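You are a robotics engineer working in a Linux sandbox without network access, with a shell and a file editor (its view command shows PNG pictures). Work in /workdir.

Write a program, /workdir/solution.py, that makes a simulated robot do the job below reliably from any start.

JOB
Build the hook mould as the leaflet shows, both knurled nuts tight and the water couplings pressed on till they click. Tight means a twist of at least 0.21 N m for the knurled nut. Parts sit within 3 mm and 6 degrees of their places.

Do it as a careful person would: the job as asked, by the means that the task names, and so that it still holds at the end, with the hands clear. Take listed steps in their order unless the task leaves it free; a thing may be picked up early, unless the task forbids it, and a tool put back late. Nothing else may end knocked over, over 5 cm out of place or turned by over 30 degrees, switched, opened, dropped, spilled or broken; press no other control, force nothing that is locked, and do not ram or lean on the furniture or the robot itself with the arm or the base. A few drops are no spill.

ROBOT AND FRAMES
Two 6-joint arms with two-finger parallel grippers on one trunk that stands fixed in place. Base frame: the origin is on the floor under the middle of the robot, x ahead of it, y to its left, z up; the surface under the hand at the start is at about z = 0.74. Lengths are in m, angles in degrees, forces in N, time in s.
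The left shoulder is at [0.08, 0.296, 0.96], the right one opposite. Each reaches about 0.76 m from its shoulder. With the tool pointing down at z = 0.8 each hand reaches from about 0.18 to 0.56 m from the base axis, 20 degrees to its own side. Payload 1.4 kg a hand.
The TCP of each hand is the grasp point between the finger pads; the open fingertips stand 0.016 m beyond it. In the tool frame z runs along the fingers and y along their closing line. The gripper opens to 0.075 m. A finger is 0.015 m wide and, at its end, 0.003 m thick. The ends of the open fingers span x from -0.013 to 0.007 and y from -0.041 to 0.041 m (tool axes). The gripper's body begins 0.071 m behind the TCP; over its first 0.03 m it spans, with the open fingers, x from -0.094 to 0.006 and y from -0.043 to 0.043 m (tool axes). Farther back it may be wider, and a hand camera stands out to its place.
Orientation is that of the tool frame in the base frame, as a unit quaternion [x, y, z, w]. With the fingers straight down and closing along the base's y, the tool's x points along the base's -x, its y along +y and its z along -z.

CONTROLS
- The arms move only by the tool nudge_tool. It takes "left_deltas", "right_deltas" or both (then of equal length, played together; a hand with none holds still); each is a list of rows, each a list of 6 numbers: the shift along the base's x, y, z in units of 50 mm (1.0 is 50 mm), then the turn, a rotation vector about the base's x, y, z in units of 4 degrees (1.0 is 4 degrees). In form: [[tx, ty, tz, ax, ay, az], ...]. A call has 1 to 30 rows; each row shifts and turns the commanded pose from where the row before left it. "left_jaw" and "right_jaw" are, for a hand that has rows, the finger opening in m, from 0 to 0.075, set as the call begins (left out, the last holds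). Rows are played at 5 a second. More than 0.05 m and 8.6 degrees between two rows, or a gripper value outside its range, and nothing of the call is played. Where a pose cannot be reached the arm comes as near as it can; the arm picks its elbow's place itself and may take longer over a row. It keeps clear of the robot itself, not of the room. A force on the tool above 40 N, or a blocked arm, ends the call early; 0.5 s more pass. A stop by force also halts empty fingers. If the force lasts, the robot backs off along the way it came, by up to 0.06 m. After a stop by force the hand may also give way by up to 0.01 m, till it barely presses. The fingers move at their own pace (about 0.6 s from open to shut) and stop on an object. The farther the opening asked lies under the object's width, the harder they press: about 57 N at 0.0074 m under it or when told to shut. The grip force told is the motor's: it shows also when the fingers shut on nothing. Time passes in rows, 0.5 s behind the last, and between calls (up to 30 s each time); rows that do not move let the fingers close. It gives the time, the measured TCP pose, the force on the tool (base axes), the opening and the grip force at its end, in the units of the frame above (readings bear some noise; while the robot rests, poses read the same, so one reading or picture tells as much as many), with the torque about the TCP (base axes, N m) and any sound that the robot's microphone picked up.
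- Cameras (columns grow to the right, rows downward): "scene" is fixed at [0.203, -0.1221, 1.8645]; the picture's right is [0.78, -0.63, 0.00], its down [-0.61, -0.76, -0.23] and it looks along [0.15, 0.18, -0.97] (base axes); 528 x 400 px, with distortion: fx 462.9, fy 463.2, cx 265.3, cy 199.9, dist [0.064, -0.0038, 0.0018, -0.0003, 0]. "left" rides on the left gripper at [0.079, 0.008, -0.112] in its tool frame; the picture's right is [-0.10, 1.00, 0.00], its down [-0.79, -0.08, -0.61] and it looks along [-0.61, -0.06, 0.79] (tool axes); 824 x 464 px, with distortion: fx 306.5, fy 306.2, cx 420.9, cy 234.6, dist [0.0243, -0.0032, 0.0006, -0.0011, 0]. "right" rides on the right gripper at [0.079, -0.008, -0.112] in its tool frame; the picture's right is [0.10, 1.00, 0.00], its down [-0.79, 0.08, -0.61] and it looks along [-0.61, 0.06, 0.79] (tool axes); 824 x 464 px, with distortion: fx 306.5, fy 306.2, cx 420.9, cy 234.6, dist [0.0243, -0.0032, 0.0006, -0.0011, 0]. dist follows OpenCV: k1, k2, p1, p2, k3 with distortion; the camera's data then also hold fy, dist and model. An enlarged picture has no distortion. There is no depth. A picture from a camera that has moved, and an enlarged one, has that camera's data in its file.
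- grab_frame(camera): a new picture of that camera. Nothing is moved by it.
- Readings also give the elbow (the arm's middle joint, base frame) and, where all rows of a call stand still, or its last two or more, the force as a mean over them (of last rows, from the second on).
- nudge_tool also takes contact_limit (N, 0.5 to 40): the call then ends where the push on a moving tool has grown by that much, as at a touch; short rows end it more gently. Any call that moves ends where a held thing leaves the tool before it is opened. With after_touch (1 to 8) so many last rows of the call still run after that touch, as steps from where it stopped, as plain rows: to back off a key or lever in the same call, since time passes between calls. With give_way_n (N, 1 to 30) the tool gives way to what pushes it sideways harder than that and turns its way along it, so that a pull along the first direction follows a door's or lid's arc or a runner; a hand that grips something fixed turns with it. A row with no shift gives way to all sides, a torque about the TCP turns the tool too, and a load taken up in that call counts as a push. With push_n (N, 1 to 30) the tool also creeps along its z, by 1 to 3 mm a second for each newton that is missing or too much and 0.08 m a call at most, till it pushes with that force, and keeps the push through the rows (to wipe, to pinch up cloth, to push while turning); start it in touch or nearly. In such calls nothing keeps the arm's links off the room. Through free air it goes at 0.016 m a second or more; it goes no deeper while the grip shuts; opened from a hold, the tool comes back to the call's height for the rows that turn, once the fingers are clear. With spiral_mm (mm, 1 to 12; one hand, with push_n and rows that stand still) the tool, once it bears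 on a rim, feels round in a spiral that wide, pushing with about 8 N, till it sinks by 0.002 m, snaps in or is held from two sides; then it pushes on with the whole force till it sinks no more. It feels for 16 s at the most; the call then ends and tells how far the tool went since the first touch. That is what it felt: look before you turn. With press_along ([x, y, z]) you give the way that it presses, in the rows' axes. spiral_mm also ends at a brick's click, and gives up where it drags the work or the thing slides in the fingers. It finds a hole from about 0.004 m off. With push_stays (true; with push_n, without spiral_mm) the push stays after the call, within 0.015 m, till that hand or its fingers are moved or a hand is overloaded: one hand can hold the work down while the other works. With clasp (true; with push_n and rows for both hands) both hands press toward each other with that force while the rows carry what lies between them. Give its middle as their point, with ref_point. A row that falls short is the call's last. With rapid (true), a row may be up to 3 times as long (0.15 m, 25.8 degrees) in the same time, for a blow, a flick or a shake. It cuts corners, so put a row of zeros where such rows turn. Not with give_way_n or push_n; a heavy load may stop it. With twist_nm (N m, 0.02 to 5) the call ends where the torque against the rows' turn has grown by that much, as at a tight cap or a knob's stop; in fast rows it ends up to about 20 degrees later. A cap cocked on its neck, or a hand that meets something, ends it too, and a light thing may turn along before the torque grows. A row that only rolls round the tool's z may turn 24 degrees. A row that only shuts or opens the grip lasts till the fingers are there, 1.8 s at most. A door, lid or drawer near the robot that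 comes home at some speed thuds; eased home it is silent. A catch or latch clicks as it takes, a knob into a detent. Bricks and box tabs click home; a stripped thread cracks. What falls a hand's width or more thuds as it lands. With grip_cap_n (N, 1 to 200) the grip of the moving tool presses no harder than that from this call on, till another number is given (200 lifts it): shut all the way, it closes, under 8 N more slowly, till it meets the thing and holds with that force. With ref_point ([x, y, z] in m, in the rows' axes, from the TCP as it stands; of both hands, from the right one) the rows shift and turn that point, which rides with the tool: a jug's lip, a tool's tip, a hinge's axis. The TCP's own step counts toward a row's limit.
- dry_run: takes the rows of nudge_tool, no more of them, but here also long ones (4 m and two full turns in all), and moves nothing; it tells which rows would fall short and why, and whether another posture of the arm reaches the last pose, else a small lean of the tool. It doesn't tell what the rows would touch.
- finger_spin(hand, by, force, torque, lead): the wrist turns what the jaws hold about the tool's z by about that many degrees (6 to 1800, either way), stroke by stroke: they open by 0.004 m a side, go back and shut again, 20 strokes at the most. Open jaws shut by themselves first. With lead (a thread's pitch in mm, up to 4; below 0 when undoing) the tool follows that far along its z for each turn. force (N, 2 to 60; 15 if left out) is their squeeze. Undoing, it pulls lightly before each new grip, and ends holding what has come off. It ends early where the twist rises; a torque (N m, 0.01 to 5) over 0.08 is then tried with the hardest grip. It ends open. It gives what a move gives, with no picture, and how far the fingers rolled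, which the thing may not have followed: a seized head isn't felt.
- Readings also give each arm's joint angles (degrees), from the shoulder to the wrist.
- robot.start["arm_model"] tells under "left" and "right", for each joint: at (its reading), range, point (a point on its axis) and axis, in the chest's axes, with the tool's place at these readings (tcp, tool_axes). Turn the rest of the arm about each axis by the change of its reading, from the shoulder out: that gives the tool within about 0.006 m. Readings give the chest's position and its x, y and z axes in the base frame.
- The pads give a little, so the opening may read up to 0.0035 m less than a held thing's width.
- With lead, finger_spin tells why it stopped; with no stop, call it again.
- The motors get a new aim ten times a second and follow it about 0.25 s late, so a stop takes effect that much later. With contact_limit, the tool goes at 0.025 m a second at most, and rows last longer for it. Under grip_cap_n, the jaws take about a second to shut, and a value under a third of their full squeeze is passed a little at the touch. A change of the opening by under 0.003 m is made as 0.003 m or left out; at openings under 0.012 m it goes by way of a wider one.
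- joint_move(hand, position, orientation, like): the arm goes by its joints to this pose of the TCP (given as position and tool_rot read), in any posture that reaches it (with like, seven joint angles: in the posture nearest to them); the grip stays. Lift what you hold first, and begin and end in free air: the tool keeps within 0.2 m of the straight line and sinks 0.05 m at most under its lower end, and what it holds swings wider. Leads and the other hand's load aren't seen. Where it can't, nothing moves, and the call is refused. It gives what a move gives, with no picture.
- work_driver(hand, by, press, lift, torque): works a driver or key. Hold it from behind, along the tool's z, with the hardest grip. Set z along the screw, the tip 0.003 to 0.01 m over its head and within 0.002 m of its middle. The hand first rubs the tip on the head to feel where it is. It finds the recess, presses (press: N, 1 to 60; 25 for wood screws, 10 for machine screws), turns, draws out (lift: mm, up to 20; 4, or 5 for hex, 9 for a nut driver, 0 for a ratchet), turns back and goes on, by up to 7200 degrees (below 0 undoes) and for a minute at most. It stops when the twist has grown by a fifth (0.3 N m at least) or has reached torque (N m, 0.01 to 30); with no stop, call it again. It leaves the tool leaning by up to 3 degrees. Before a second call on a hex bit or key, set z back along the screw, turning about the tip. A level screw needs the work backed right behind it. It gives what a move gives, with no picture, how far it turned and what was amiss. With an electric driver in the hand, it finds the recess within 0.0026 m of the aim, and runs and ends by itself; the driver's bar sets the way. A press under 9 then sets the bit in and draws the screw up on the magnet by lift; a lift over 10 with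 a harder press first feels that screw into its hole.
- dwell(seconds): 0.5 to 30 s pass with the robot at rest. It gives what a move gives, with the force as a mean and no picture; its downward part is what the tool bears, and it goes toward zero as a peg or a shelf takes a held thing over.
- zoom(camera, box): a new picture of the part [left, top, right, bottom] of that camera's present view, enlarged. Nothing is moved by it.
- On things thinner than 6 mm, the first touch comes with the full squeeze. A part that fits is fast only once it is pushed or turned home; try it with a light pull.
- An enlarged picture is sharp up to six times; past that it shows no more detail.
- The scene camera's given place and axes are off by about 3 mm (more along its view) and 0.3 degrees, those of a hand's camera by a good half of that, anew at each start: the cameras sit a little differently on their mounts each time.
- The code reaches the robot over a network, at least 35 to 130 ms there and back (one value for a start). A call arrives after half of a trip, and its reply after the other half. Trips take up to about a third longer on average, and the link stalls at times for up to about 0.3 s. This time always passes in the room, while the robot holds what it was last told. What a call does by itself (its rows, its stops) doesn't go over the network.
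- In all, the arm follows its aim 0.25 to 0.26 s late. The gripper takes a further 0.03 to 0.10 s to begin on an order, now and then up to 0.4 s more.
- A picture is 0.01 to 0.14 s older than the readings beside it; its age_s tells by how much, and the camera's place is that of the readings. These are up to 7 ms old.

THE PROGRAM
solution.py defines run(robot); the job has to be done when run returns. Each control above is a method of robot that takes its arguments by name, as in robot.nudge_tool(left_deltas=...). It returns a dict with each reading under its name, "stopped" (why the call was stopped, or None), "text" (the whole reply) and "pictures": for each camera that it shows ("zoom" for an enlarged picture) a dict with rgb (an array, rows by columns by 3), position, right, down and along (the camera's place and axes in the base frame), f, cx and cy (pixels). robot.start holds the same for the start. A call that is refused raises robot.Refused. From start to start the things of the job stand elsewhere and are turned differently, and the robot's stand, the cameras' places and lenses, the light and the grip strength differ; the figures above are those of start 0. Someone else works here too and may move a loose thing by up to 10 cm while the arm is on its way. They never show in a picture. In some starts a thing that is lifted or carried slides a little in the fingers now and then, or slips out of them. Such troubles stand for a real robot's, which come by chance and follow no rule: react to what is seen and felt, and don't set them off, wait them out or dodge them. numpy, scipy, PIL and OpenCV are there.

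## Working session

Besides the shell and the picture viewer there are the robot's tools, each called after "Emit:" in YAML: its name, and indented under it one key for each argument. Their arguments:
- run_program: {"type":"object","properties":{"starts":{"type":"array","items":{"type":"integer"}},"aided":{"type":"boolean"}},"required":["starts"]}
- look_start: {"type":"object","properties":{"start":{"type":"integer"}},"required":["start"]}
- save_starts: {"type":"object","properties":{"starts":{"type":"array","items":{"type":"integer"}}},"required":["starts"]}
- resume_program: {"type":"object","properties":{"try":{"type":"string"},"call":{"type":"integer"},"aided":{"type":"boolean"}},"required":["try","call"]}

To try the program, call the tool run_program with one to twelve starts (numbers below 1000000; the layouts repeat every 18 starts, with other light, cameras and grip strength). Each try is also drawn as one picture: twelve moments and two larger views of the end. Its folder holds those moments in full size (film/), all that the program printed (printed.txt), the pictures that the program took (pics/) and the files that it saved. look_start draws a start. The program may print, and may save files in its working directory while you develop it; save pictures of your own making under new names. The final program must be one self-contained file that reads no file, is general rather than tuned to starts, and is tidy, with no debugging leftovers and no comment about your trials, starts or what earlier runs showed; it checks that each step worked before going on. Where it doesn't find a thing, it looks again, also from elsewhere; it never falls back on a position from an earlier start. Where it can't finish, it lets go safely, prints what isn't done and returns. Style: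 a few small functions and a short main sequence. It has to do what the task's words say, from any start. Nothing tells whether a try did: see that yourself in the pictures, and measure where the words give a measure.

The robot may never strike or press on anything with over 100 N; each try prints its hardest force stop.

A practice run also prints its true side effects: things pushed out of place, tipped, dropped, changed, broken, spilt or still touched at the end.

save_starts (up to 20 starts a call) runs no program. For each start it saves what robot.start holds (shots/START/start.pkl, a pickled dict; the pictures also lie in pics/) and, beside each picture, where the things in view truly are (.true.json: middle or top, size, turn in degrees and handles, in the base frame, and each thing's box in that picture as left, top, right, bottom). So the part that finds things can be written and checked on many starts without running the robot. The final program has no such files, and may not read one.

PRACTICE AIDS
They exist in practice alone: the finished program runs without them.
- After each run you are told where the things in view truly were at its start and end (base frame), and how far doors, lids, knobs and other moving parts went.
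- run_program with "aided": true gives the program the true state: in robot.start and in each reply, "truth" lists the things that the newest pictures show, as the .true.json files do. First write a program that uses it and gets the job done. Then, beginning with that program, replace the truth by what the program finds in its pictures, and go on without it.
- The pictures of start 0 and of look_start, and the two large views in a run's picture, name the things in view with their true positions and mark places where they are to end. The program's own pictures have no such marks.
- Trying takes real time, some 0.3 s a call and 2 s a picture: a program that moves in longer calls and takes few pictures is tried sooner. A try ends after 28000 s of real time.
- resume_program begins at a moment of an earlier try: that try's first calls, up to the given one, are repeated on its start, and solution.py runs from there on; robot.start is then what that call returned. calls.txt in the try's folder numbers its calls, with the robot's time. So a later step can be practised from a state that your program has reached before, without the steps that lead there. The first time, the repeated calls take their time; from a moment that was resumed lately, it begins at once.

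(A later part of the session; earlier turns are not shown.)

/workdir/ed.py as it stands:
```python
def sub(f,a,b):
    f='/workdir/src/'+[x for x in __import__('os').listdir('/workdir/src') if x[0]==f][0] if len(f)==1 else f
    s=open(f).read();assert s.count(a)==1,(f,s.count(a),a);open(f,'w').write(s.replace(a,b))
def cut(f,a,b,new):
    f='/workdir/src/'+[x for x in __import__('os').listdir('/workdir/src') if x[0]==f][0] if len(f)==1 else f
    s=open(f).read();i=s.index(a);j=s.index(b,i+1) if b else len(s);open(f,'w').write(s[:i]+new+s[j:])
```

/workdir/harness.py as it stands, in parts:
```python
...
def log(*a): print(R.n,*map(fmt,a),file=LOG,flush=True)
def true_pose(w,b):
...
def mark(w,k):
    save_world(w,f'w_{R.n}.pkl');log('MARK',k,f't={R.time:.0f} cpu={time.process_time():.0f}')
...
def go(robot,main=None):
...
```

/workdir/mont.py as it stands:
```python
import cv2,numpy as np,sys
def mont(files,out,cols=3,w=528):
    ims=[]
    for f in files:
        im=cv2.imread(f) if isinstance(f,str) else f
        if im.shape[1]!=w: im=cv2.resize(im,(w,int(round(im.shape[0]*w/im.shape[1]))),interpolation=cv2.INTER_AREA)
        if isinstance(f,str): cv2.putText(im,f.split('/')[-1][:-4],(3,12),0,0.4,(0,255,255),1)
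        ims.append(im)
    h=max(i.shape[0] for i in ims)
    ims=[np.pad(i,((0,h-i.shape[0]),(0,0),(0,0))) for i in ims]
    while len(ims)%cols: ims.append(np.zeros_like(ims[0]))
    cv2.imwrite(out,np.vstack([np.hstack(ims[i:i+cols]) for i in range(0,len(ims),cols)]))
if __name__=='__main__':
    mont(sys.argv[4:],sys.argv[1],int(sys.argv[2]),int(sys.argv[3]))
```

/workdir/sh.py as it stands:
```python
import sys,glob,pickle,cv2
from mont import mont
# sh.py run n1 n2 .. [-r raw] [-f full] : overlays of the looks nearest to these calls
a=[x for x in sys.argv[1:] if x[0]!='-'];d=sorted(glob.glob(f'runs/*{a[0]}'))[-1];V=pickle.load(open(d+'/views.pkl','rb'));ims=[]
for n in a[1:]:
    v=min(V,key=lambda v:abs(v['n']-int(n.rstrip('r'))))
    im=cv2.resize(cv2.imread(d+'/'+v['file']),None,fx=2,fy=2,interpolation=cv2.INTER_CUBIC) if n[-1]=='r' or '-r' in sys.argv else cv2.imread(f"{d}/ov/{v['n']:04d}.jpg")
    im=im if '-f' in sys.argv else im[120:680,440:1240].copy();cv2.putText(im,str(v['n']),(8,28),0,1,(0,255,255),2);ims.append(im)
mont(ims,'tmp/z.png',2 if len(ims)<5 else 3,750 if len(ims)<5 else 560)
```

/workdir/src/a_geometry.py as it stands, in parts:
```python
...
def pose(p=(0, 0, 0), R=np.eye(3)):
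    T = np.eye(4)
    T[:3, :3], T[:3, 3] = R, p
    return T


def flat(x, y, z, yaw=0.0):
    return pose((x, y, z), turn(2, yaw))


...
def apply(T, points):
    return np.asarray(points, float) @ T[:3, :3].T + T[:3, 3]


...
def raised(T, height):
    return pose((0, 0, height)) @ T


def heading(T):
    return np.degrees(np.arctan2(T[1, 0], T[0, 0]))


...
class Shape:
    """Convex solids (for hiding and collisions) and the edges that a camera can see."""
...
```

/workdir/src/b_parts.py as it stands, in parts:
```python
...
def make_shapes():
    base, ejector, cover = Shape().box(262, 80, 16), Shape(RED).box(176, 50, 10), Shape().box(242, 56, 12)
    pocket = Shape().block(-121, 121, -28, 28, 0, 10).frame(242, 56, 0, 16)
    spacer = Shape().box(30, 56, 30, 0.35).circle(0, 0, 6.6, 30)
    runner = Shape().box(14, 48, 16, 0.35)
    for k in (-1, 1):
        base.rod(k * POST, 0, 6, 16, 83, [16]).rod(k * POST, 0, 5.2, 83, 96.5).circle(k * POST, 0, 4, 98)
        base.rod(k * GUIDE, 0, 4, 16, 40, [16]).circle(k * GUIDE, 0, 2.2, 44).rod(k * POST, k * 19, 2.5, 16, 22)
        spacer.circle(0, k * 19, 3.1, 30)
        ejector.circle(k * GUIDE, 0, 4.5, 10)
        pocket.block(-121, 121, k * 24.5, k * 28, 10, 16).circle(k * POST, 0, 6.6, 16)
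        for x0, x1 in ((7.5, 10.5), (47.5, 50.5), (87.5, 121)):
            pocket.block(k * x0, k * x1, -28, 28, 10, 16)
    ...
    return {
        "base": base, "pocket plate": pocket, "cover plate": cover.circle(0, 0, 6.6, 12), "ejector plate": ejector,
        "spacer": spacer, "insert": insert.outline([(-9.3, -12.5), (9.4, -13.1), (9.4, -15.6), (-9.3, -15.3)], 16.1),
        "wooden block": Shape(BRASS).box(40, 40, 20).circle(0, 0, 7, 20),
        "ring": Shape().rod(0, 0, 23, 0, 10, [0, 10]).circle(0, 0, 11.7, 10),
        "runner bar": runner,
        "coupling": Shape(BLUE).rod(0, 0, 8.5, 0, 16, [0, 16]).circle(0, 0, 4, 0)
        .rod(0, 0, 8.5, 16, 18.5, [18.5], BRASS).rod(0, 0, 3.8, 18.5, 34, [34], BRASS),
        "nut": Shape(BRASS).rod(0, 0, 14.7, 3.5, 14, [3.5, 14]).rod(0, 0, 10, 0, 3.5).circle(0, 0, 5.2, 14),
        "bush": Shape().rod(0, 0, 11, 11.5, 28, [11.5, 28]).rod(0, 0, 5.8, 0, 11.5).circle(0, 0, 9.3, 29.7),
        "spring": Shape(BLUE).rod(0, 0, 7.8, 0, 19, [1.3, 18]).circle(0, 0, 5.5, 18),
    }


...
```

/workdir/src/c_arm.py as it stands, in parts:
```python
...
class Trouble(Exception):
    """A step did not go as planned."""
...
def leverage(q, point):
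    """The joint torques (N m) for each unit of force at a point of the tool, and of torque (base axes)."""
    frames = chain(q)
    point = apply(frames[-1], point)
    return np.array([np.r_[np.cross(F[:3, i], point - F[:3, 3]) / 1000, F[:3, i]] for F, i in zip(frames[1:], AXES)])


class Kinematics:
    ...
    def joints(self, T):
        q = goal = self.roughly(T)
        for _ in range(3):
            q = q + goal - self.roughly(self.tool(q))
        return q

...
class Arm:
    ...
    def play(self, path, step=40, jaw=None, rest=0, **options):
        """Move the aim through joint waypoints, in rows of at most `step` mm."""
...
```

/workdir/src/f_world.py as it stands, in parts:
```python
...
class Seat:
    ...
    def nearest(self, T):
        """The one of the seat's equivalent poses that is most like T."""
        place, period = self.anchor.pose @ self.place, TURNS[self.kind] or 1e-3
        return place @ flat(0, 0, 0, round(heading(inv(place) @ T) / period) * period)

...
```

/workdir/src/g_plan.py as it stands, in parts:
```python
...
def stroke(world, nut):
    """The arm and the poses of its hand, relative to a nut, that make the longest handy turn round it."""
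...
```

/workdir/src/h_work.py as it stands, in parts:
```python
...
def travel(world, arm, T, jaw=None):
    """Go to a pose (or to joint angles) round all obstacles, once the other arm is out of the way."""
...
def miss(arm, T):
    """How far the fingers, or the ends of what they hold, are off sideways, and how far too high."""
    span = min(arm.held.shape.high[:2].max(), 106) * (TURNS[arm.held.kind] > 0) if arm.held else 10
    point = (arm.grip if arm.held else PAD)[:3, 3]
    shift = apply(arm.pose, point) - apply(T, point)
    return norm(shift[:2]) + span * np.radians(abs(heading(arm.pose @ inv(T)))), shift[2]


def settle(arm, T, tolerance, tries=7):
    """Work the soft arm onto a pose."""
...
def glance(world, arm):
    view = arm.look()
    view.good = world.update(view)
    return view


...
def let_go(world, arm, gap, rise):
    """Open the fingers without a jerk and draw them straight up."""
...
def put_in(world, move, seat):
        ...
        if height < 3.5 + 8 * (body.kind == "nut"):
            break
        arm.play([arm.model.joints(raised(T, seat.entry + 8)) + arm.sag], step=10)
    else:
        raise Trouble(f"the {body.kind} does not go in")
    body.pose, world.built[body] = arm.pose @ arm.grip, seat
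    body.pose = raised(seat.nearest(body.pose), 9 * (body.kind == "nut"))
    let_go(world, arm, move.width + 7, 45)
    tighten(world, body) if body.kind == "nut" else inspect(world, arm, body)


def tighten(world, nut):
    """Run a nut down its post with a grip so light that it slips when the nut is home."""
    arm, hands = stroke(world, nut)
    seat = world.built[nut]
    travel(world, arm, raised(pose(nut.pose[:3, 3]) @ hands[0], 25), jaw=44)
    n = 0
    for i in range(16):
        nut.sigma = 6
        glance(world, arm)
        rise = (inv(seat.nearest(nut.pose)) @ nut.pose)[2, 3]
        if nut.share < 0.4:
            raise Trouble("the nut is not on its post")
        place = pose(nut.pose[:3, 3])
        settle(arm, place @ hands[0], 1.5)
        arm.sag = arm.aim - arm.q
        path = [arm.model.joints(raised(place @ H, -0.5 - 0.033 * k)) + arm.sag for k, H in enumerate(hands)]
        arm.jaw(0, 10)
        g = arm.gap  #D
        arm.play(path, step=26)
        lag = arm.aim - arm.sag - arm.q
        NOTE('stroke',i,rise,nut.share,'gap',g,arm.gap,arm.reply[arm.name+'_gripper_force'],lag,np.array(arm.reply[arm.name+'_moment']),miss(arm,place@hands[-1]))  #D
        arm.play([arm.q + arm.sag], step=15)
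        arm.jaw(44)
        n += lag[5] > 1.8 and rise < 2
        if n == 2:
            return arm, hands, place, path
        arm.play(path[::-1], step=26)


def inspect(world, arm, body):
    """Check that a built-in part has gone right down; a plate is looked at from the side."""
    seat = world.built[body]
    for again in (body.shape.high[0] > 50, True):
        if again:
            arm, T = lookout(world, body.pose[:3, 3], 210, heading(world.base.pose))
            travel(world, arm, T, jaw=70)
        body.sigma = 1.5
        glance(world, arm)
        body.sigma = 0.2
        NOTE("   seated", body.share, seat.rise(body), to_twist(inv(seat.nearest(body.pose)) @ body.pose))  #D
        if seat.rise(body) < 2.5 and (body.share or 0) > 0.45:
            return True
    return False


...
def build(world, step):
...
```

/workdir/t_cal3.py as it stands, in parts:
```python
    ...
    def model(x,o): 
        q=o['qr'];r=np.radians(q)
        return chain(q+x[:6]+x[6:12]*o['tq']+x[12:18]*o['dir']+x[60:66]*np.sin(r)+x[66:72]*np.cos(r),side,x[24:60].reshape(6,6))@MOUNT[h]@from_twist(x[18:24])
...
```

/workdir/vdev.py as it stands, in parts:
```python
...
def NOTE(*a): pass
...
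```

View /workdir/tmp/z.png

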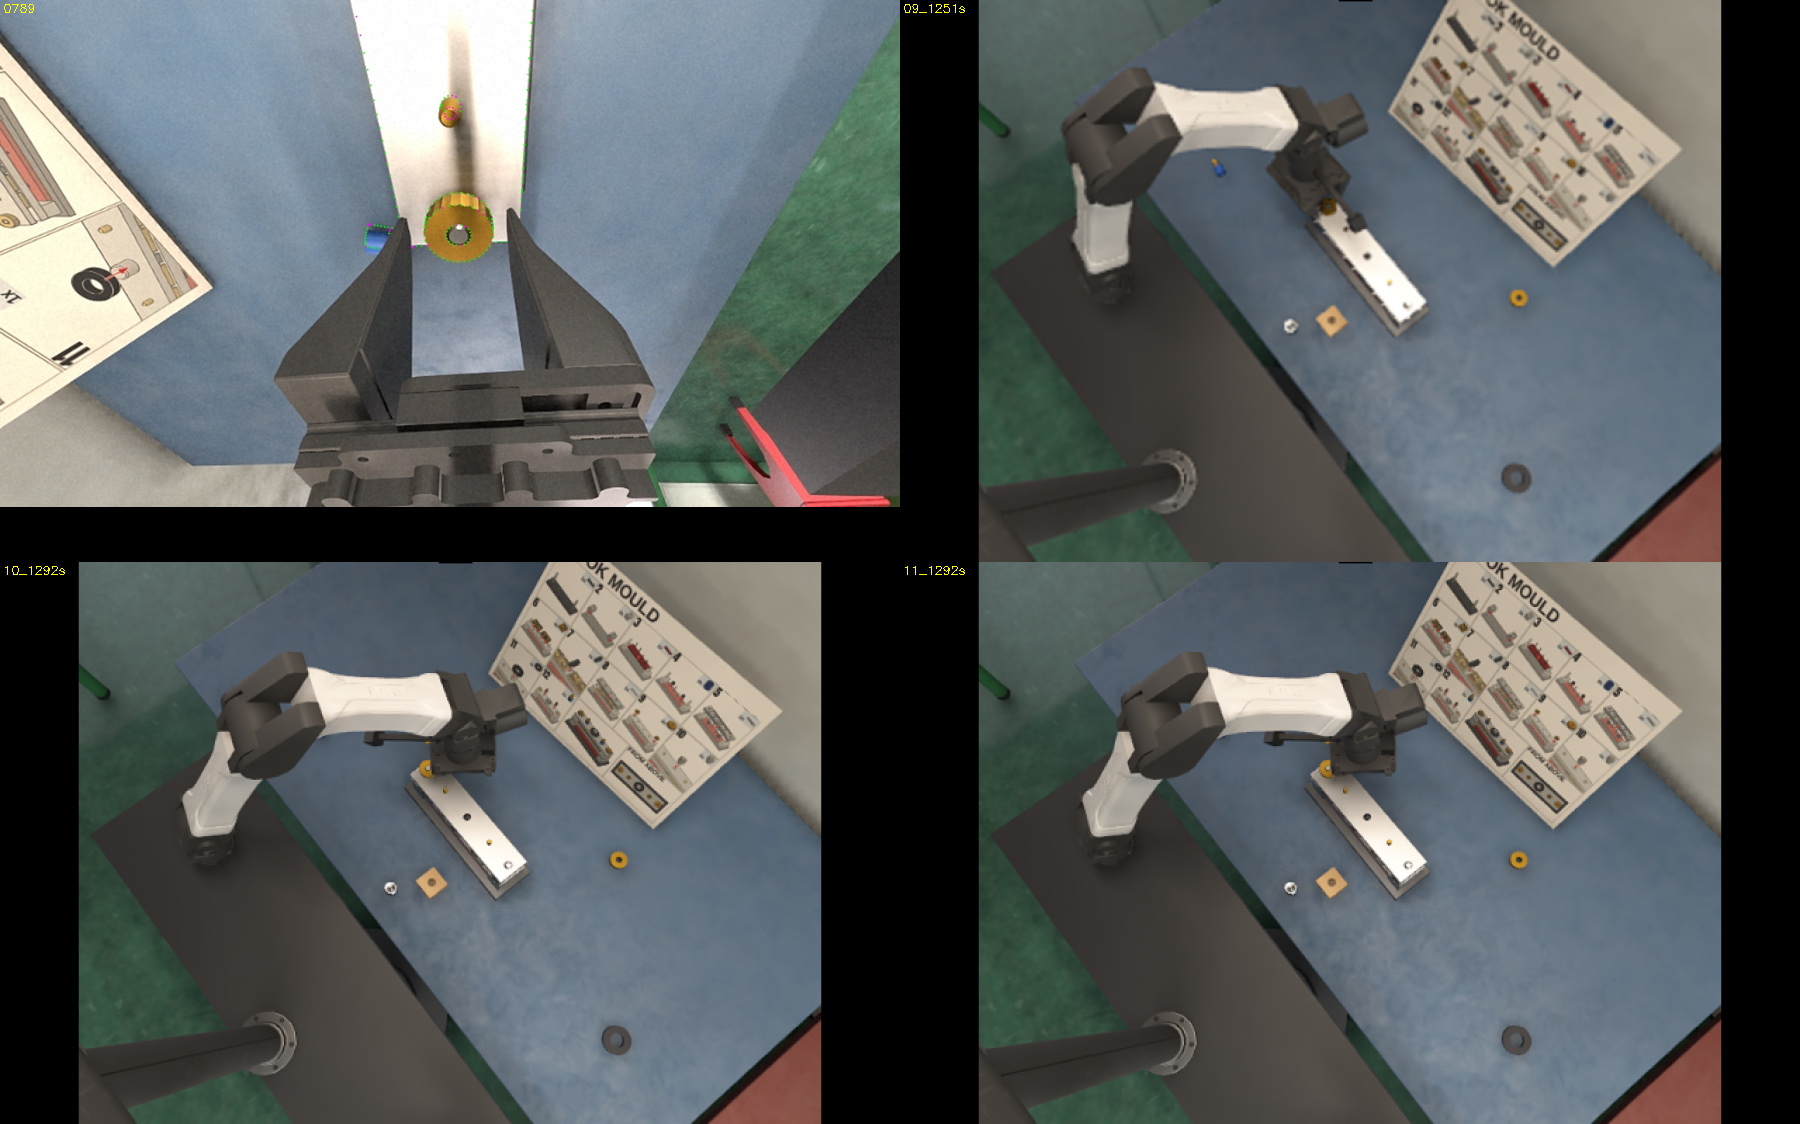

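```bash
cd /workdir && python3 - <<'EOF'
from ed import *
sub('b','rod(0, 0, 14.7, 3.5, 14','rod(0, 0, 14.9, 3.5, 14')
sub('b','Shape().box(30, 56, 30, 0.35)','Shape().box(30, 56, 30)')
sub('b','Shape().box(14, 48, 16, 0.35)','Shape().box(14, 48, 16, 0.45)')
cut('h','def tighten(world, nut):','def inspect(','''def wrench(arm, T, torque):
    """Twist the gripped nut with a set torque till it follows no more. Tells whether it came to that."""
    for _ in range(8):
        start = arm.pose
        here = pose(apply(T @ PAD, (0, 0, 0)))
        q = arm.model.joints(here @ flat(0, 0, 0, heading(start @ inv(T))) @ inv(here) @ T)
        arm.play([q + arm.sag + leverage(q, PAD[:3, 3]) @ (0, 0, 0, 0, 0, -torque) / STIFFNESS], step=15)
        NOTE("   wrench", torque, heading(arm.pose @ inv(start)), arm.aim - arm.sag - arm.q, np.array(arm.reply[arm.name + "_moment"]))  #D
        if abs(heading(arm.pose @ inv(start))) < 0.4 and _:
            return True
    return False


def screw(world, nut, till=None):
    """Run a nut down its post to `till` mm above its seat or, with a grip that slips when it is home, all the way."""
    arm, hands = stroke(world, nut)
    seat = world.built[nut]
    travel(world, arm, raised(pose(nut.pose[:3, 3]) @ hands[0], 25), jaw=44)
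    for i in range(20):
        nut.sigma = 6
        glance(world, arm)
        rise = (inv(seat.nearest(nut.pose)) @ nut.pose)[2, 3]
        if nut.share < 0.4:
            raise Trouble("the nut is not on its post")
        if till and rise < till:
            return let_go(world, arm, 44, 30)
        poses = [raised(pose(nut.pose[:3, 3]) @ H, -0.033 * k) for k, H in enumerate(hands)]
        settle(arm, poses[0], 1.5)
        arm.sag = arm.aim - arm.q
        path = [arm.model.joints(T) + arm.sag for T in poses]
        arm.jaw(0, 10)
        size = len(path) if till else 4
        for k in range(1, len(path), size):
            arm.play(path[k:k + size], step=26)
            lag = arm.aim - arm.sag - arm.q
            NOTE('stroke',i,rise,'gap',arm.gap,arm.reply[arm.name+'_gripper_force'],lag,np.array(arm.reply[arm.name+'_moment']),miss(arm,poses[min(k+size,len(path))-1]))  #D
            if lag[5] > 1.8 and not till:
                return arm, poses[min(k + size, len(path)) - 1]
        arm.play([arm.q + arm.sag], step=15)
        arm.jaw(44)
        arm.play(path[::-1], step=26)


''')
sub('h','tighten(world, body) if','screw(world, body, 3) if')
EOF
cat > solution.py <<'EOF'
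import sys
sys.path.insert(0,'/workdir')
import harness,vdev
from harness import *
def main(w):
    build(w,STEPS[7])
    harness.mark(w,'nuts on')
    nuts=[b for b in w.built if b.kind=='nut']
    for i,nut in enumerate(nuts[::-1]):
        w.focus=nut
        arm,T=screw(w,nut)
        arm.play([arm.q+arm.sag],step=15)
        arm.jaw(0,200)
        for tq in (.2,.3,.4) if i==0 else (.2,.3,.4,.5,.6,0,-.2,-.3,-.4,-.5,-.6,.4,.6,.8,1,1.2):
            wrench(arm,T,tq)
        let_go(w,arm,44,30)
        glance(w,arm)
        cover=[b for b in w.built if b.kind=='cover plate'][0]
        log('cover',harness.true_pose(w,cover))
def run(robot): harness.go(robot,main)
EOF
```

```text
(no output)
```

Emit:
resume_program:
  try: "025_start0"
  call: 671
  aided: true

```text
start 0: the program crashed; ended at 1794 s after 477 calls; force stops 0; side effects: none; picture: runs/030_start0/film.png
truly, at the start (base frame, m): mould base middle [0.41, 0.09, 0.789], turned -90.0 degrees; spacer block middle [0.553, 0.272, 0.755], turned -82.0 degrees; return spring middle [0.323, 0.286, 0.75], turned 169.0 degrees; spacer block middle [0.257, -0.043, 0.755], turned -83.0 degrees; return spring middle [0.36, -0.1, 0.75], turned 154.0 degrees; ejector plate middle [0.536, 0.145, 0.767], turned 124.0 degrees; pocket plate middle [0.561, 0.487, 0.748], turned 45.0 degrees; cavity insert middle [0.254, 0.304, 0.748], turned 38.0 degrees; cavity insert middle [0.38, 0.305, 0.748], turned 118.0 degrees; cavity insert middle [0.423, -0.173, 0.748], turned -179.0 degrees; cavity insert middle [0.296, -0.221, 0.748], turned -155.0 degrees; runner bar middle [0.299, 0.178, 0.748], turned 143.0 degrees; cover plate middle [0.502, -0.186, 0.751], turned -91.0 degrees; sprue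 bush middle [0.239, 0.085, 0.755], turned 87.0 degrees; locating ring middle [0.375, -0.343, 0.745], turned -124.0 degrees; knurled nut middle [0.347, 0.475, 0.747], turned -21.0 degrees
truly, at the end (base frame, m): mould base middle [0.408, 0.088, 0.789], turned -91.0 degrees; spacer block middle [0.408, -0.018, 0.771], turned -90.0 degrees; spacer block middle [0.41, 0.193, 0.771], turned -91.0 degrees; ejector plate middle [0.409, 0.087, 0.783], turned 89.0 degrees; pocket plate middle [0.408, 0.087, 0.794], turned -91.0 degrees; cover plate middle [0.408, 0.088, 0.825], turned -91.0 degrees; sprue bush middle [0.239, 0.085, 0.755], turned 87.0 degrees; locating ring middle [0.375, -0.343, 0.745], turned -124.0 degrees; knurled nut middle [0.409, 0.194, 0.831], turned -64.0 degrees; water coupling middle [0.474, 0.27, 0.749], turned 75.0 degrees; knurled nut middle [0.407, -0.018, 0.835], turned 175.0 degrees; water coupling middle [0.316, 0.408, 0.749], turned 81.0 degrees; bush holder middle [0.3, 0.05, 0.749], turned -90.0 degrees; leaflet middle [0.747, 0.098, 0.873], turned -85.0 degrees
682 stopped in row 22 (left hand): the held thing left the tool; the commanded pose is now the measured one
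Traceback (most recent call last):
  File "solution.py", line 20, in run
    def run(robot): harness.go(robot,main)
                    ~~~~~~~~~~^^^^^^^^^^^^
  File "/workdir/harness.py", line 53, in go
    (main or vdev.assemble)(w)
    ~~~~~~~~~~~~~~~~~~~~~~~^^^
  File "solution.py", line 11, in main
    arm,T=screw(w,nut)
          ~~~~~^^^^^^^
  File "/workdir/src/h_work.py", line 210, in screw
    arm.play(path[k:k + size], step=26)
    ~~~~~~~~^^^^^^^^^^^^^^^^^^^^^^^^^^^
  File "/workdir/src/c_arm.py", line 177, in play
    raise Trouble(self.reply["stopped"])
vdev.Trouble: stopped in row 4 (left hand): the held thing left the tool; the commanded pose is now the measured one
```

```bash
cd /workdir && grep -E "PRINT|ended|PLAN|MARK|!" runs/030_start0/log.txt | cut -c1-160; sed -n '/nuts on/,$p' runs/030_start0/log.txt | grep -v feel | cut -c1-130 | head -150
```

```text
671 MARK nut t=0 cpu=1
671 PLAN left nut (323.7 477.0) cost -0.00 w 29.40 tilt 0 to (405.9 204.4)  tilt 0
682   ! nudge_tool stopped in row 22 (left hand): the held thing left the tool; the commanded pose is now the measured one heard: thud
682 PRINT stopped in row 22 (left hand): the held thing left the tool; the commanded pose is now the measured one
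685 MARK nut t=1043 cpu=2
685 PLAN right nut (597.0 -99.9) cost 2.04 w 29.40 tilt 20 to (418.2 -7.2)  tilt 20
726    ended 8.16
774 MARK nut t=1212 cpu=7
795 PLAN left nut (478.2 221.1) cost 64.46 w 29.80 tilt 0 to (415.4 269.1) stage 180>180 tilt 0
818 MARK nut t=1272 cpu=13
818 PLAN left nut (417.7 269.4) cost 64.29 w 29.80 tilt 0 to (419.3 267.5) stage 180>180 tilt 0
843 MARK nut t=1300 cpu=18
843 PLAN left nut (418.8 268.0) cost 64.73 w 29.80 tilt 0 to (474.2 239.2) stage 180>180 tilt 0
865 MARK nut t=1328 cpu=23
865 PLAN left nut (476.5 240.4) cost 64.58 w 29.80 tilt 0 to (477.7 222.1) stage 180>180 tilt 0
886 MARK nut t=1354 cpu=27
886 PLAN left nut (478.3 222.5) cost 64.70 w 29.80 tilt 0 to (480.8 228.4) stage 180>180 tilt 0
911 MARK nut t=1383 cpu=30
911 PLAN left nut (483.3 229.3) cost 64.59 w 29.80 tilt 0 to (477.5 207.8) stage 180>180 tilt 0
938 MARK nut t=1417 cpu=35
938 PLAN left nut (475.9 207.7) cost 53.53 w 29.80 tilt 55 to (326.3 243.4) stage 180>90 tilt 35
966 MARK nut t=1457 cpu=40
966 PLAN left nut (323.3 235.4) cost 49.67 w 29.80 tilt 0 to (426.5 273.8) stage 90>90 tilt 0
987 MARK nut t=1482 cpu=42
987 PLAN left nut (424.2 274.6) cost 6.60 w 29.80 tilt 55 to (448.5 382.8) stage 90>0 tilt 35
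1008 MARK nut t=1510 cpu=45
1008 PLAN left nut (450.4 383.6) cost 0.09 w 29.40 tilt 0 to (405.9 204.4)  tilt 0
1041    ended 9.62
1106 MARK nuts on t=1721 cpu=49
1148   ! nudge_tool stopped in row 4 (left hand): the held thing left the tool; the commanded pose is now the measured one 
1106 MARK nuts on t=1721 cpu=49
1108   look l 0.71/162 hand (-0.2 -0.3 -0.6 0.1 -0.0 -0.0) nut 0.84/65 true(-0.4 -0.2 0.3 0.0 -1.4)
1112 stroke 0 1.73 gap 28.60 13.30 (-0.3 0.0 -0.4 0.5 -0.4 0.3) (0.1 0.2 0.1) (1.1 -1.2)
1113 stroke 0 1.73 gap 28.60 13.20 (-0.3 0.0 -0.4 0.3 -0.5 0.5) (-0.0 -0.1 0.0) (0.4 -1.0)
1114 stroke 0 1.73 gap 28.60 13.30 (-0.2 -0.2 -0.1 0.1 -0.6 0.3) (-0.2 0.0 0.0) (0.7 -1.1)
1115 stroke 0 1.73 gap 28.60 13.40 (-0.2 -0.5 0.4 -0.3 -0.5 0.5) (-0.1 0.1 0.1) (0.7 -1.5)
1116 stroke 0 1.73 gap 28.60 13.70 (0.0 -0.7 0.8 -0.5 -0.3 0.5) (-0.0 0.2 0.1) (1.7 -1.3)
1117 stroke 0 1.73 gap 28.60 13.30 (-0.0 -0.9 0.8 -0.7 -0.3 0.6) (-0.0 -0.2 0.1) (1.0 -2.4)
1121   look l 0.69/157 hand (0.3 0.2 0.4 -0.1 0.1 0.0) nut 0.81/72 true(-0.8 -0.5 -0.9 0.0 -2.0)
1124 stroke 1 1.93 gap 29.30 11.40 (-0.1 0.2 -0.7 0.7 -0.2 0.7) (0.1 0.1 0.0) (0.6 -1.5)
1125 stroke 1 1.93 gap 29.30 12.10 (-0.1 0.2 -0.7 0.7 -0.2 0.7) (-0.0 -0.1 0.0) (0.7 -1.3)
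1126 stroke 1 1.93 gap 29.30 11.80 (-0.1 0.1 -0.5 0.6 -0.3 0.7) (-0.1 -0.0 0.0) (1.2 -1.2)
1127 stroke 1 1.93 gap 29.30 11.60 (-0.3 -0.3 0.1 0.0 -0.6 0.6) (0.1 -0.1 0.1) (0.7 -1.6)
1128 stroke 1 1.93 gap 29.30 11.90 (-0.1 -0.3 0.2 0.1 -0.7 0.6) (0.0 0.1 0.1) (2.0 -1.4)
1129 stroke 1 1.93 gap 29.30 11.60 (0.2 -0.2 -0.1 0.3 -0.3 0.7) (-0.0 0.1 0.1) (2.7 -1.7)
1133   look l 0.70/154 hand (-0.0 0.5 0.2 -0.2 0.0 -0.0) nut 0.82/71 true(-0.4 -0.5 -0.4 0.0 -1.9)
1135 stroke 2 0.39 gap 29.30 12.00 (-0.2 0.6 -0.5 0.1 -0.3 1.1) (0.1 0.2 0.1) (0.8 1.6)
1136 stroke 2 0.39 gap 29.30 11.90 (-0.2 0.6 -0.6 0.4 -0.6 0.8) (0.1 0.1 0.1) (1.1 1.5)
1137 stroke 2 0.39 gap 29.30 11.80 (-0.2 0.1 0.1 -0.3 -0.4 1.2) (0.0 -0.0 0.1) (1.3 1.7)
1138 stroke 2 0.39 gap 29.30 12.00 (-0.0 -0.1 0.6 -0.6 -0.2 1.5) (-0.1 0.1 0.1) (2.0 1.8)
1139 stroke 2 0.39 gap 28.80 9.70 (-0.1 0.0 0.1 -0.6 0.0 1.0) (-0.0 0.0 0.1) (2.7 1.0)
1140 stroke 2 0.39 gap 29.30 8.30 (-0.1 -0.1 0.2 -0.4 0.7 1.5) (0.0 -0.1 -0.0) (3.4 0.7)
1144   look l 0.71/164 hand (0.5 -0.6 -0.1 0.2 -0.1 0.1) nut 0.82/71 true(-0.9 -0.2 0.4 0.0 -1.3)
1146 stroke 3 -0.41 gap 29.30 11.90 (-0.1 0.8 -0.9 0.6 -0.0 1.5) (0.1 0.1 0.1) (0.7 1.4)
1147 stroke 3 -0.41 gap 29.00 10.40 (-0.2 1.0 -0.9 1.2 0.6 1.7) (0.1 0.0 0.1) (3.6 1.6)
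1148   ! nudge_tool stopped in row 4 (left hand): the held thing left the tool; the commanded pose is now the measured one 
1148 END cpu 50.24
```

```bash
cd /workdir && python3 - <<'EOF'
from ed import *
sub('h','arm.jaw(0, 10)\n        size = len(path) if till else 4','arm.jaw(0)\n        size = len(path) if till else 2')
sub('h','if lag[5] > 1.8 and not till:','if lag[5] > 2.5 and not till:')
EOF
cat > solution.py <<'EOF'
import sys
sys.path.insert(0,'/workdir')
import harness,vdev
from harness import *
def main(w):
    build(w,STEPS[7])
    harness.mark(w,'nuts on')
    nuts=[b for b in w.built if b.kind=='nut']
    for i,nut in enumerate(nuts[::-1]+nuts[-1:]):
        w.focus=nut
        arm,T=screw(w,nut)
        arm.play([arm.q+arm.sag],step=15)
        for tq in (.3,.4) if i<2 else (.2,.3,.4,.5,.6,0,-.2,-.3,-.4,-.5,-.6,.4,.6,.8,1,1.2):
            wrench(arm,T,tq)
        let_go(w,arm,44,30)
        glance(w,arm)
        cover=[b for b in w.built if b.kind=='cover plate'][0]
        log('cover',harness.true_pose(w,cover))
def run(robot): harness.go(robot,main)
EOF
echo runs/025_start4/w_693.pkl > tmp/resume.txt
```

```text
(no output)
```

Emit:
resume_program:
  try: "025_start4"
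  call: 693
  aided: true

```text
start 4: the program ran to its end; ended at 1697 s after 480 calls; force stops 0; side effects: none; picture: runs/031_start4/film.png
truly, at the start (base frame, m): mould base middle [0.504, 0.11, 0.789], turned -91.0 degrees; spacer block middle [0.614, 0.179, 0.755], turned -12.0 degrees; return spring middle [0.428, 0.17, 0.75], turned -106.0 degrees; spacer block middle [0.56, -0.09, 0.755], turned -44.0 degrees; return spring middle [0.461, -0.057, 0.75], turned 102.0 degrees; ejector plate middle [0.646, 0.031, 0.767], turned 96.0 degrees; pocket plate middle [0.618, 0.498, 0.748], turned -175.0 degrees; cavity insert middle [0.361, 0.228, 0.748], turned 119.0 degrees; cavity insert middle [0.349, 0.439, 0.748], turned 90.0 degrees; cavity insert middle [0.389, -0.017, 0.748], turned -154.0 degrees; cavity insert middle [0.373, 0.158, 0.748], turned 2.0 degrees; runner bar middle [0.463, 0.363, 0.748], turned -56.0 degrees; cover plate middle [0.632, -0.218, 0.751], turned 162.0 degrees; sprue bush middle [0.438, -0.228, 0.755], turned -176.0 degrees; locating ring middle [0.447, -0.169, 0.745], turned -31.0 degrees; knurled nut middle [0.321, 0.058, 0.747], turned -88.0 degrees
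truly, at the end (base frame, m): mould base middle [0.504, 0.11, 0.789], turned -91.0 degrees; spacer block middle [0.506, 0.216, 0.771], turned -91.0 degrees; spacer block middle [0.501, 0.004, 0.771], turned -91.0 degrees; ejector plate middle [0.504, 0.11, 0.783], turned 89.0 degrees; pocket plate middle [0.504, 0.11, 0.794], turned 89.0 degrees; cover plate middle [0.504, 0.109, 0.823], turned -91.0 degrees; sprue bush middle [0.438, -0.228, 0.755], turned -176.0 degrees; locating ring middle [0.447, -0.169, 0.745], turned -31.0 degrees; knurled nut middle [0.506, 0.216, 0.831], turned -2.0 degrees; water coupling middle [0.36, 0.325, 0.749], turned -30.0 degrees; knurled nut middle [0.501, 0.004, 0.831], turned -73.0 degrees; water coupling middle [0.597, 0.27, 0.749], turned 81.0 degrees; bush holder middle [0.406, 0.063, 0.749], turned -99.0 degrees; leaflet middle [0.819, 0.153, 0.873], turned -87.0 degrees
```

```bash
cd /workdir && grep -E "PRINT|ended|PLAN|MARK|!" runs/031_start4/log.txt | cut -c1-160; sed -n '/nuts on/,$p' runs/031_start4/log.txt | grep -v feel | awk '!/stroke/ || $0 ~ / (1\.[3-9]|[2-9]\.[0-9])\) \(/' | cut -c1-130 | head -130
```

```text
693 MARK nut t=0 cpu=1
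693 PLAN left nut (326.9 46.2) cost 0.42 w 29.40 tilt 10 to (510.4 203.3)  tilt 10
726    ended 7.12
801 MARK nut t=1131 cpu=6
801 PLAN right nut (441.9 -308.6) cost 1.98 w 29.40 tilt 20 to (508.3 -8.6)  tilt 20
844    ended 8.90
943 MARK nuts on t=1436 cpu=14
943 MARK nuts on t=1436 cpu=14
945   look l 0.69/869 hand (1.3 -1.3 -1.9 0.2 -0.0 0.2) nut 0.70/64 true(2.0 211.8 -0.2 0.0 -1.4)
961   look l 0.69/911 hand (-1.8 1.3 0.5 -0.1 -0.1 -0.1) nut 0.75/67 true(2.0 212.0 0.0 0.0 -1.1)
974   look l 0.68/919 hand (-0.0 0.3 0.2 -0.1 0.1 -0.1) nut 0.71/67 true(2.1 211.9 0.4 0.0 -1.1)
976 stroke 2 1.59 gap 28.80 50.80 (0.1 -0.5 1.1 -0.9 0.5 1.5) (-0.3 0.0 0.1) (0.7 0.1)
977 stroke 2 1.59 gap 28.80 51.20 (0.1 -0.6 1.3 -1.0 0.5 1.4) (-0.4 0.0 0.0) (1.1 0.5)
978 stroke 2 1.59 gap 28.80 51.50 (0.1 -0.3 0.8 -0.4 0.6 1.3) (-0.1 0.2 0.0) (1.5 1.0)
979 stroke 2 1.59 gap 28.80 51.10 (0.3 -0.3 0.7 -0.3 0.6 1.4) (-0.1 0.2 0.1) (2.3 0.9)
986   look l 0.69/913 hand (-0.1 0.0 0.0 0.0 0.0 0.0) nut 0.75/67 true(2.0 211.9 0.8 0.0 -1.1)
998   look l 0.69/917 hand (0.1 -0.2 0.1 0.1 0.0 0.1) nut 0.71/66 true(2.1 212.0 1.5 0.0 -0.9)
1010   look l 0.69/928 hand (1.0 -0.9 -0.5 0.1 -0.0 0.2) nut 0.68/67 true(2.0 210.9 2.0 0.0 -1.3)
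1012 stroke 5 -0.03 gap 28.60 50.90 (0.2 0.1 0.1 -0.3 0.5 1.3) (-0.2 -0.0 0.1) (1.5 1.8)
1013 stroke 5 -0.03 gap 28.60 50.80 (0.3 0.6 -0.6 0.5 0.6 1.5) (0.0 0.2 0.2) (2.0 2.2)
1014 stroke 5 -0.03 gap 28.60 51.00 (0.1 0.5 -0.8 0.7 0.7 2.0) (-0.1 -0.2 0.3) (1.3 1.2)
1015 stroke 5 -0.03 gap 28.60 51.00 (0.3 0.6 -1.0 1.0 0.7 2.6) (-0.1 0.0 0.5) (3.2 1.3)
1017    wrench 0.30 -0.71 (0.1 0.6 -0.8 0.8 0.5 2.0) (-0.1 -0.2 0.2)
1018    wrench 0.30 -0.54 (0.0 0.6 -0.8 0.8 0.4 2.1) (-0.1 0.1 0.2)
1019    wrench 0.30 -0.46 (0.1 0.6 -0.9 0.9 0.6 2.2) (-0.3 0.0 0.2)
1020    wrench 0.30 -0.38 (0.0 0.5 -0.6 0.6 0.5 2.3) (-0.3 0.1 0.2)
1021    wrench 0.40 -0.98 (0.0 0.2 -0.1 0.2 0.7 2.5) (-0.2 0.0 0.2)
1022    wrench 0.40 -1.10 (-0.0 0.3 -0.2 0.3 0.6 2.3) (-0.1 0.2 0.3)
1023    wrench 0.40 -1.00 (0.0 0.1 0.1 0.0 0.7 2.5) (-0.2 0.0 0.3)
1024    wrench 0.40 -0.90 (-0.0 0.5 -0.7 0.7 0.6 2.6) (-0.1 0.1 0.3)
1025    wrench 0.40 -0.77 (-0.0 0.5 -0.7 0.8 0.6 2.7) (-0.1 0.1 0.3)
1026    wrench 0.40 -0.77 (-0.2 0.5 -0.7 0.7 0.6 2.6) (0.0 0.1 0.5)
1027    wrench 0.40 -0.85 (0.0 0.3 -0.3 0.5 0.6 2.6) (-0.1 0.0 0.3)
1028    wrench 0.40 -0.78 (-0.0 0.6 -0.8 0.8 0.6 2.7) (-0.0 0.1 0.3)
1032   look l 0.70/377 hand (1.3 3.0 0.4 -0.2 0.1 -0.4) nut 0.70/65 true(2.1 211.5 2.3 0.0 -1.7)
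1032 cover true(-0.5 -0.6 1.0 0.1 1.0)
1034   look l 0.68/207 hand (1.6 0.6 0.6 -0.1 0.1 0.2) nut 0.75/64 true(0.5 -1.5 0.4 0.0 -2.2)
1053   look l 0.67/209 hand (-0.2 0.2 0.3 -0.1 -0.0 -0.0) nut 0.78/72 true(0.4 -1.1 0.3 0.0 -1.1)
1071   look l 0.66/209 hand (-0.1 -0.3 -0.5 0.0 0.0 -0.0) nut 0.77/71 true(0.5 -1.1 -0.4 0.0 -1.2)
1074 stroke 2 0.36 gap 28.00 50.80 (0.0 0.6 -1.0 0.6 0.2 1.5) (-0.1 0.4 0.1) (0.9 -0.1)
1075 stroke 2 0.36 gap 28.00 51.10 (-0.1 0.5 -0.9 0.5 -0.0 1.5) (0.1 0.4 0.2) (0.7 -0.1)
1077 stroke 2 0.36 gap 28.00 51.50 (-0.2 0.3 -0.7 0.2 -0.1 2.8) (-0.1 -0.2 0.5) (1.3 -0.4)
1079    wrench 0.30 -0.36 (-0.1 0.0 -0.1 0.2 -0.1 2.2) (0.0 0.1 0.3)
1080    wrench 0.30 -0.10 (-0.1 0.3 -0.6 0.6 0.0 2.5) (0.2 0.2 0.3)
1081    wrench 0.40 -0.15 (-0.2 0.4 -0.6 0.6 0.0 3.2) (0.2 0.1 0.5)
1082    wrench 0.40 0.00 (-0.2 0.4 -0.7 0.6 0.0 3.4) (0.0 0.1 0.4)
1086   look l 0.68/407 hand (-1.2 0.5 0.1 -0.0 -0.2 -0.1) nut 0.77/67 true(0.1 -1.3 1.0 0.0 -1.4)
1086 cover true(0.1 -0.3 -0.1 0.0 -0.0)
1088   look l 0.66/791 hand (2.3 -1.2 -2.4 0.3 0.1 0.1) nut 0.69/62 true(1.8 210.8 0.2 0.0 -1.2)
1093 stroke 0 -0.22 gap 28.30 50.60 (-0.2 -0.5 0.7 -0.5 0.4 1.3) (0.0 -0.1 0.2) (2.6 -1.2)
1094 stroke 0 -0.22 gap 28.30 50.80 (-0.0 -0.5 0.5 -0.3 1.1 3.3) (0.1 0.0 0.6) (2.8 -1.6)
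1096    wrench 0.20 -0.28 (-0.4 -0.0 -0.2 0.8 0.3 0.9) (0.1 -0.1 0.3)
1097    wrench 0.20 -0.11 (-0.3 -0.1 -0.1 0.6 0.4 1.2) (0.1 0.0 0.3)
1098    wrench 0.30 -0.08 (-0.3 -0.3 0.3 0.2 0.8 2.0) (-0.0 -0.0 0.3)
1099    wrench 0.30 -0.00 (-0.2 -0.4 0.4 0.1 0.8 2.2) (0.1 -0.0 0.4)
1100    wrench 0.40 -0.03 (-0.5 -0.3 0.4 0.2 1.0 2.7) (0.0 -0.1 0.6)
1101    wrench 0.40 -0.22 (-0.3 -0.2 0.1 0.4 1.0 2.7) (0.0 0.1 0.4)
1102    wrench 0.50 -0.22 (-0.3 -0.3 0.3 0.2 1.3 3.4) (-0.2 0.0 0.5)
1103    wrench 0.50 -0.15 (-0.4 -0.4 0.4 0.0 1.2 3.5) (-0.2 0.0 0.5)
1104    wrench 0.60 -0.33 (-0.4 -0.4 0.4 0.1 1.5 4.1) (-0.2 -0.1 0.6)
1105    wrench 0.60 -0.82 (-0.4 -0.3 0.1 0.6 1.4 3.6) (-0.2 -0.1 0.3)
1106    wrench 0.60 -0.47 (-0.4 -0.4 0.4 0.2 1.6 4.0) (-0.2 0.0 0.5)
1107    wrench 0.60 -0.71 (-0.4 -0.4 0.2 0.4 1.4 3.7) (-0.2 -0.1 0.6)
1108    wrench 0.60 -0.86 (-0.5 -0.5 0.6 0.2 1.2 3.5) (-0.1 -0.1 0.6)
1109    wrench 0.60 -0.55 (-0.4 -0.5 0.7 0.1 1.6 3.8) (-0.1 -0.1 0.5)
1110    wrench 0.60 -0.69 (-0.3 -0.5 0.5 0.3 1.7 3.7) (-0.4 -0.1 0.3)
1111    wrench 0.60 -1.18 (-0.4 -0.4 0.3 0.6 1.5 3.1) (-0.1 -0.1 0.6)
1112    wrench 0 0.56 (-0.1 -0.3 0.2 0.6 0.4 0.3) (0.3 0.1 0.2)
1113    wrench 0 0.14 (-0.2 -0.3 0.2 0.5 0.2 -0.1) (-0.0 -0.0 0.0)
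1114    wrench -0.20 0.11 (-0.1 -0.4 0.3 0.5 -0.6 -1.6) (-0.1 -0.1 -0.3)
1115    wrench -0.20 0.11 (-0.1 -0.3 0.2 0.5 -0.6 -1.6) (0.2 -0.0 -0.1)
1116    wrench -0.30 0.36 (-0.0 -0.3 0.2 0.5 -0.7 -2.1) (0.2 -0.0 -0.2)
1117    wrench -0.30 0.19 (-0.1 -0.2 -0.1 0.9 -0.9 -2.3) (0.4 0.0 -0.1)
1118    wrench -0.40 1.02 (0.1 -0.2 -0.1 0.8 -1.0 -2.1) (0.4 -0.0 -0.1)
1119    wrench -0.40 0.55 (-0.0 0.0 -0.5 1.2 -1.3 -2.6) (0.3 -0.0 -0.1)
1120    wrench -0.40 1.21 (0.1 -0.2 0.2 0.4 -0.9 -1.8) (0.1 0.0 -0.2)
1121    wrench -0.40 1.05 (0.0 0.1 -0.6 1.0 -0.9 -2.1) (0.3 0.1 -0.1)
1122    wrench -0.40 1.22 (0.1 -0.3 0.4 0.1 -0.9 -1.9) (0.2 0.1 -0.2)
1123    wrench -0.40 1.07 (0.1 -0.1 -0.2 0.6 -0.8 -2.0) (0.3 0.0 -0.1)
1124    wrench -0.40 1.05 (0.1 0.0 -0.4 0.6 -0.9 -2.0) (0.2 -0.0 -0.3)
1125    wrench -0.40 0.57 (0.0 0.2 -0.8 1.1 -1.1 -2.5) (0.3 0.1 -0.2)
1126    wrench -0.50 0.97 (0.1 -0.2 0.1 0.2 -1.3 -2.9) (0.5 0.2 -0.3)
1127    wrench -0.50 0.71 (0.1 -0.2 0.1 0.2 -1.4 -3.1) (0.2 0.1 -0.4)
1128    wrench -0.50 0.59 (-0.0 -0.1 0.0 0.2 -1.6 -3.3) (0.3 0.2 -0.4)
1129    wrench -0.50 0.46 (0.0 -0.1 -0.1 0.3 -1.6 -3.4) (0.3 0.2 -0.4)
1130    wrench -0.50 0.23 (0.0 0.2 -0.7 0.9 -1.6 -3.6) (0.3 0.2 -0.4)
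1131    wrench -0.60 0.83 (0.1 -0.1 -0.0 0.3 -1.7 -3.7) (0.3 0.2 -0.4)
1132    wrench -0.60 0.72 (0.0 -0.3 0.2 0.2 -1.7 -3.9) (0.3 0.3 -0.4)
1133    wrench -0.60 0.32 (-0.0 0.0 -0.4 0.8 -1.9 -4.3) (0.4 0.3 -0.5)
1134    wrench 0.40 -1.44 (-0.4 0.0 -0.4 0.9 0.2 1.4) (-0.2 -0.2 0.1)
1135    wrench 0.40 -0.84 (-0.3 -0.1 -0.1 0.6 0.5 2.0) (0.0 0.0 0.3)
1136    wrench 0.40 -0.45 (-0.3 -0.4 0.4 0.1 0.7 2.4) (-0.1 -0.1 0.3)
1137    wrench 0.40 -0.33 (-0.3 -0.5 0.7 -0.2 0.9 2.6) (-0.2 -0.1 0.3)
1138    wrench 0.60 -1.33 (-0.4 -0.1 -0.1 0.6 0.9 3.0) (-0.1 -0.1 0.4)
1139    wrench 0.60 -0.93 (-0.5 -0.1 -0.2 0.8 1.3 3.3) (0.1 0.0 0.7)
1140    wrench 0.60 -0.60 (-0.5 -0.2 0.1 0.4 1.4 3.7) (-0.0 0.1 0.7)
1141    wrench 0.60 -0.70 (-0.5 -0.4 0.4 0.1 1.3 3.6) (-0.1 -0.1 0.6)
1142    wrench 0.60 -0.74 (-0.6 -0.1 -0.2 0.7 1.3 3.5) (0.1 -0.0 0.8)
1143    wrench 0.60 -0.44 (-0.3 -0.4 0.5 0.1 1.6 4.0) (0.0 0.1 0.8)
1144    wrench 0.60 -0.63 (-0.4 0.0 -0.5 1.0 1.6 3.7) (-0.1 -0.1 0.6)
1145    wrench 0.60 -0.13 (-0.6 -0.2 -0.1 0.7 1.6 4.1) (0.1 0.1 0.8)
1146    wrench 0.80 -1.93 (-0.5 -0.1 -0.1 0.9 1.7 3.9) (-0.2 -0.1 0.6)
1147    wrench 0.80 -1.95 (-0.5 -0.7 1.0 -0.1 1.6 3.9) (-0.3 -0.1 0.5)
1148    wrench 0.80 -2.50 (-0.6 -0.4 0.4 0.5 1.4 3.4) (-0.2 -0.1 0.6)
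1149    wrench 0.80 -1.98 (-0.5 -0.5 0.7 0.1 1.8 3.9) (-0.2 -0.1 0.5)
1150    wrench 0.80 -2.14 (-0.5 -0.4 0.5 0.3 1.8 3.8) (0.0 0.1 0.7)
1151    wrench 0.80 -2.34 (-0.5 -0.6 0.8 0.1 1.7 3.6) (-0.3 -0.0 0.5)
1152    wrench 0.80 -2.14 (-0.5 -0.3 0.1 0.9 2.1 3.8) (-0.2 0.0 0.6)
1153    wrench 0.80 -2.73 (-0.5 -0.2 -0.1 1.2 1.8 3.2) (-0.2 0.0 0.5)
1154    wrench 1 -4.65 (-0.7 -0.3 -0.1 1.4 1.9 2.8) (-0.3 -0.1 0.5)
1155    wrench 1 -5.38 (-0.7 -0.4 0.1 1.2 1.5 2.2) (-0.3 -0.0 0.4)
1156    wrench 1 -6.15 (-0.8 -0.6 0.9 0.0 1.0 1.5) (-0.3 0.0 0.2)
1157    wrench 1 -4.78 (-0.6 -0.2 0.1 0.7 1.9 2.9) (-0.1 0.2 0.6)
1158    wrench 1 -3.99 (-0.6 -0.0 -0.5 1.4 2.3 3.7) (-0.1 0.1 0.6)
1159    wrench 1 -4.26 (-0.6 -0.3 0.0 1.0 2.0 3.5) (-0.1 0.1 0.6)
1160    wrench 1 -4.96 (-0.7 -0.2 -0.4 1.4 1.5 2.9) (-0.3 0.1 0.4)
1161    wrench 1 -5.62 (-0.7 -0.1 -0.2 0.9 1.3 2.2) (-0.2 0.2 0.3)
1162    wrench 1.20 -7.54 (-1.0 -0.1 -0.5 0.8 1.1 1.7) (-0.2 0.1 0.3)
1163    wrench 1.20 -5.59 (-0.7 -0.1 -0.4 0.8 2.0 3.5) (-0.1 0.3 0.6)
1164    wrench 1.20 -5.19 (-0.7 -0.3 -0.2 0.6 1.7 4.0) (-0.2 0.2 0.7)
1165    wrench 1.20 -5.96 (-0.7 -0.5 0.4 -0.2 1.4 3.1) (-0.2 0.4 0.4)
1166    wrench 1.20 -6.39 (-0.8 -0.1 -0.5 0.4 0.7 2.5) (-0.1 0.4 0.3)
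1167    wrench 1.20 -6.88 (-0.8 -0.1 -0.5 0.4 0.2 1.8) (-0.1 0.3 0.2)
1168    wrench 1.20 -5.46 (-0.6 -0.0 -0.4 0.4 0.5 3.2) (0.1 0.4 0.4)
1169    wrench 1.20 -4.66 (-0.4 0.2 -1.0 0.9 0.7 4.0) (0.1 0.4 0.5)
1173   look l 0.34/389 hand (0.7 0.3 0.3 -0.2 0.3 0.0) nut 0.45/73 true(1.8 211.8 0.2 0.0 -1.2) base:0.29 spacer:0.30 insert:0.13 
1173 cover true(-0.3 -0.8 0.1 0.0 -0.0)
1173 END cpu 19.39
```

```bash
cd /workdir; python3 sh.py 031_start4 1086 1173 -f
```

```text
(no output)
```

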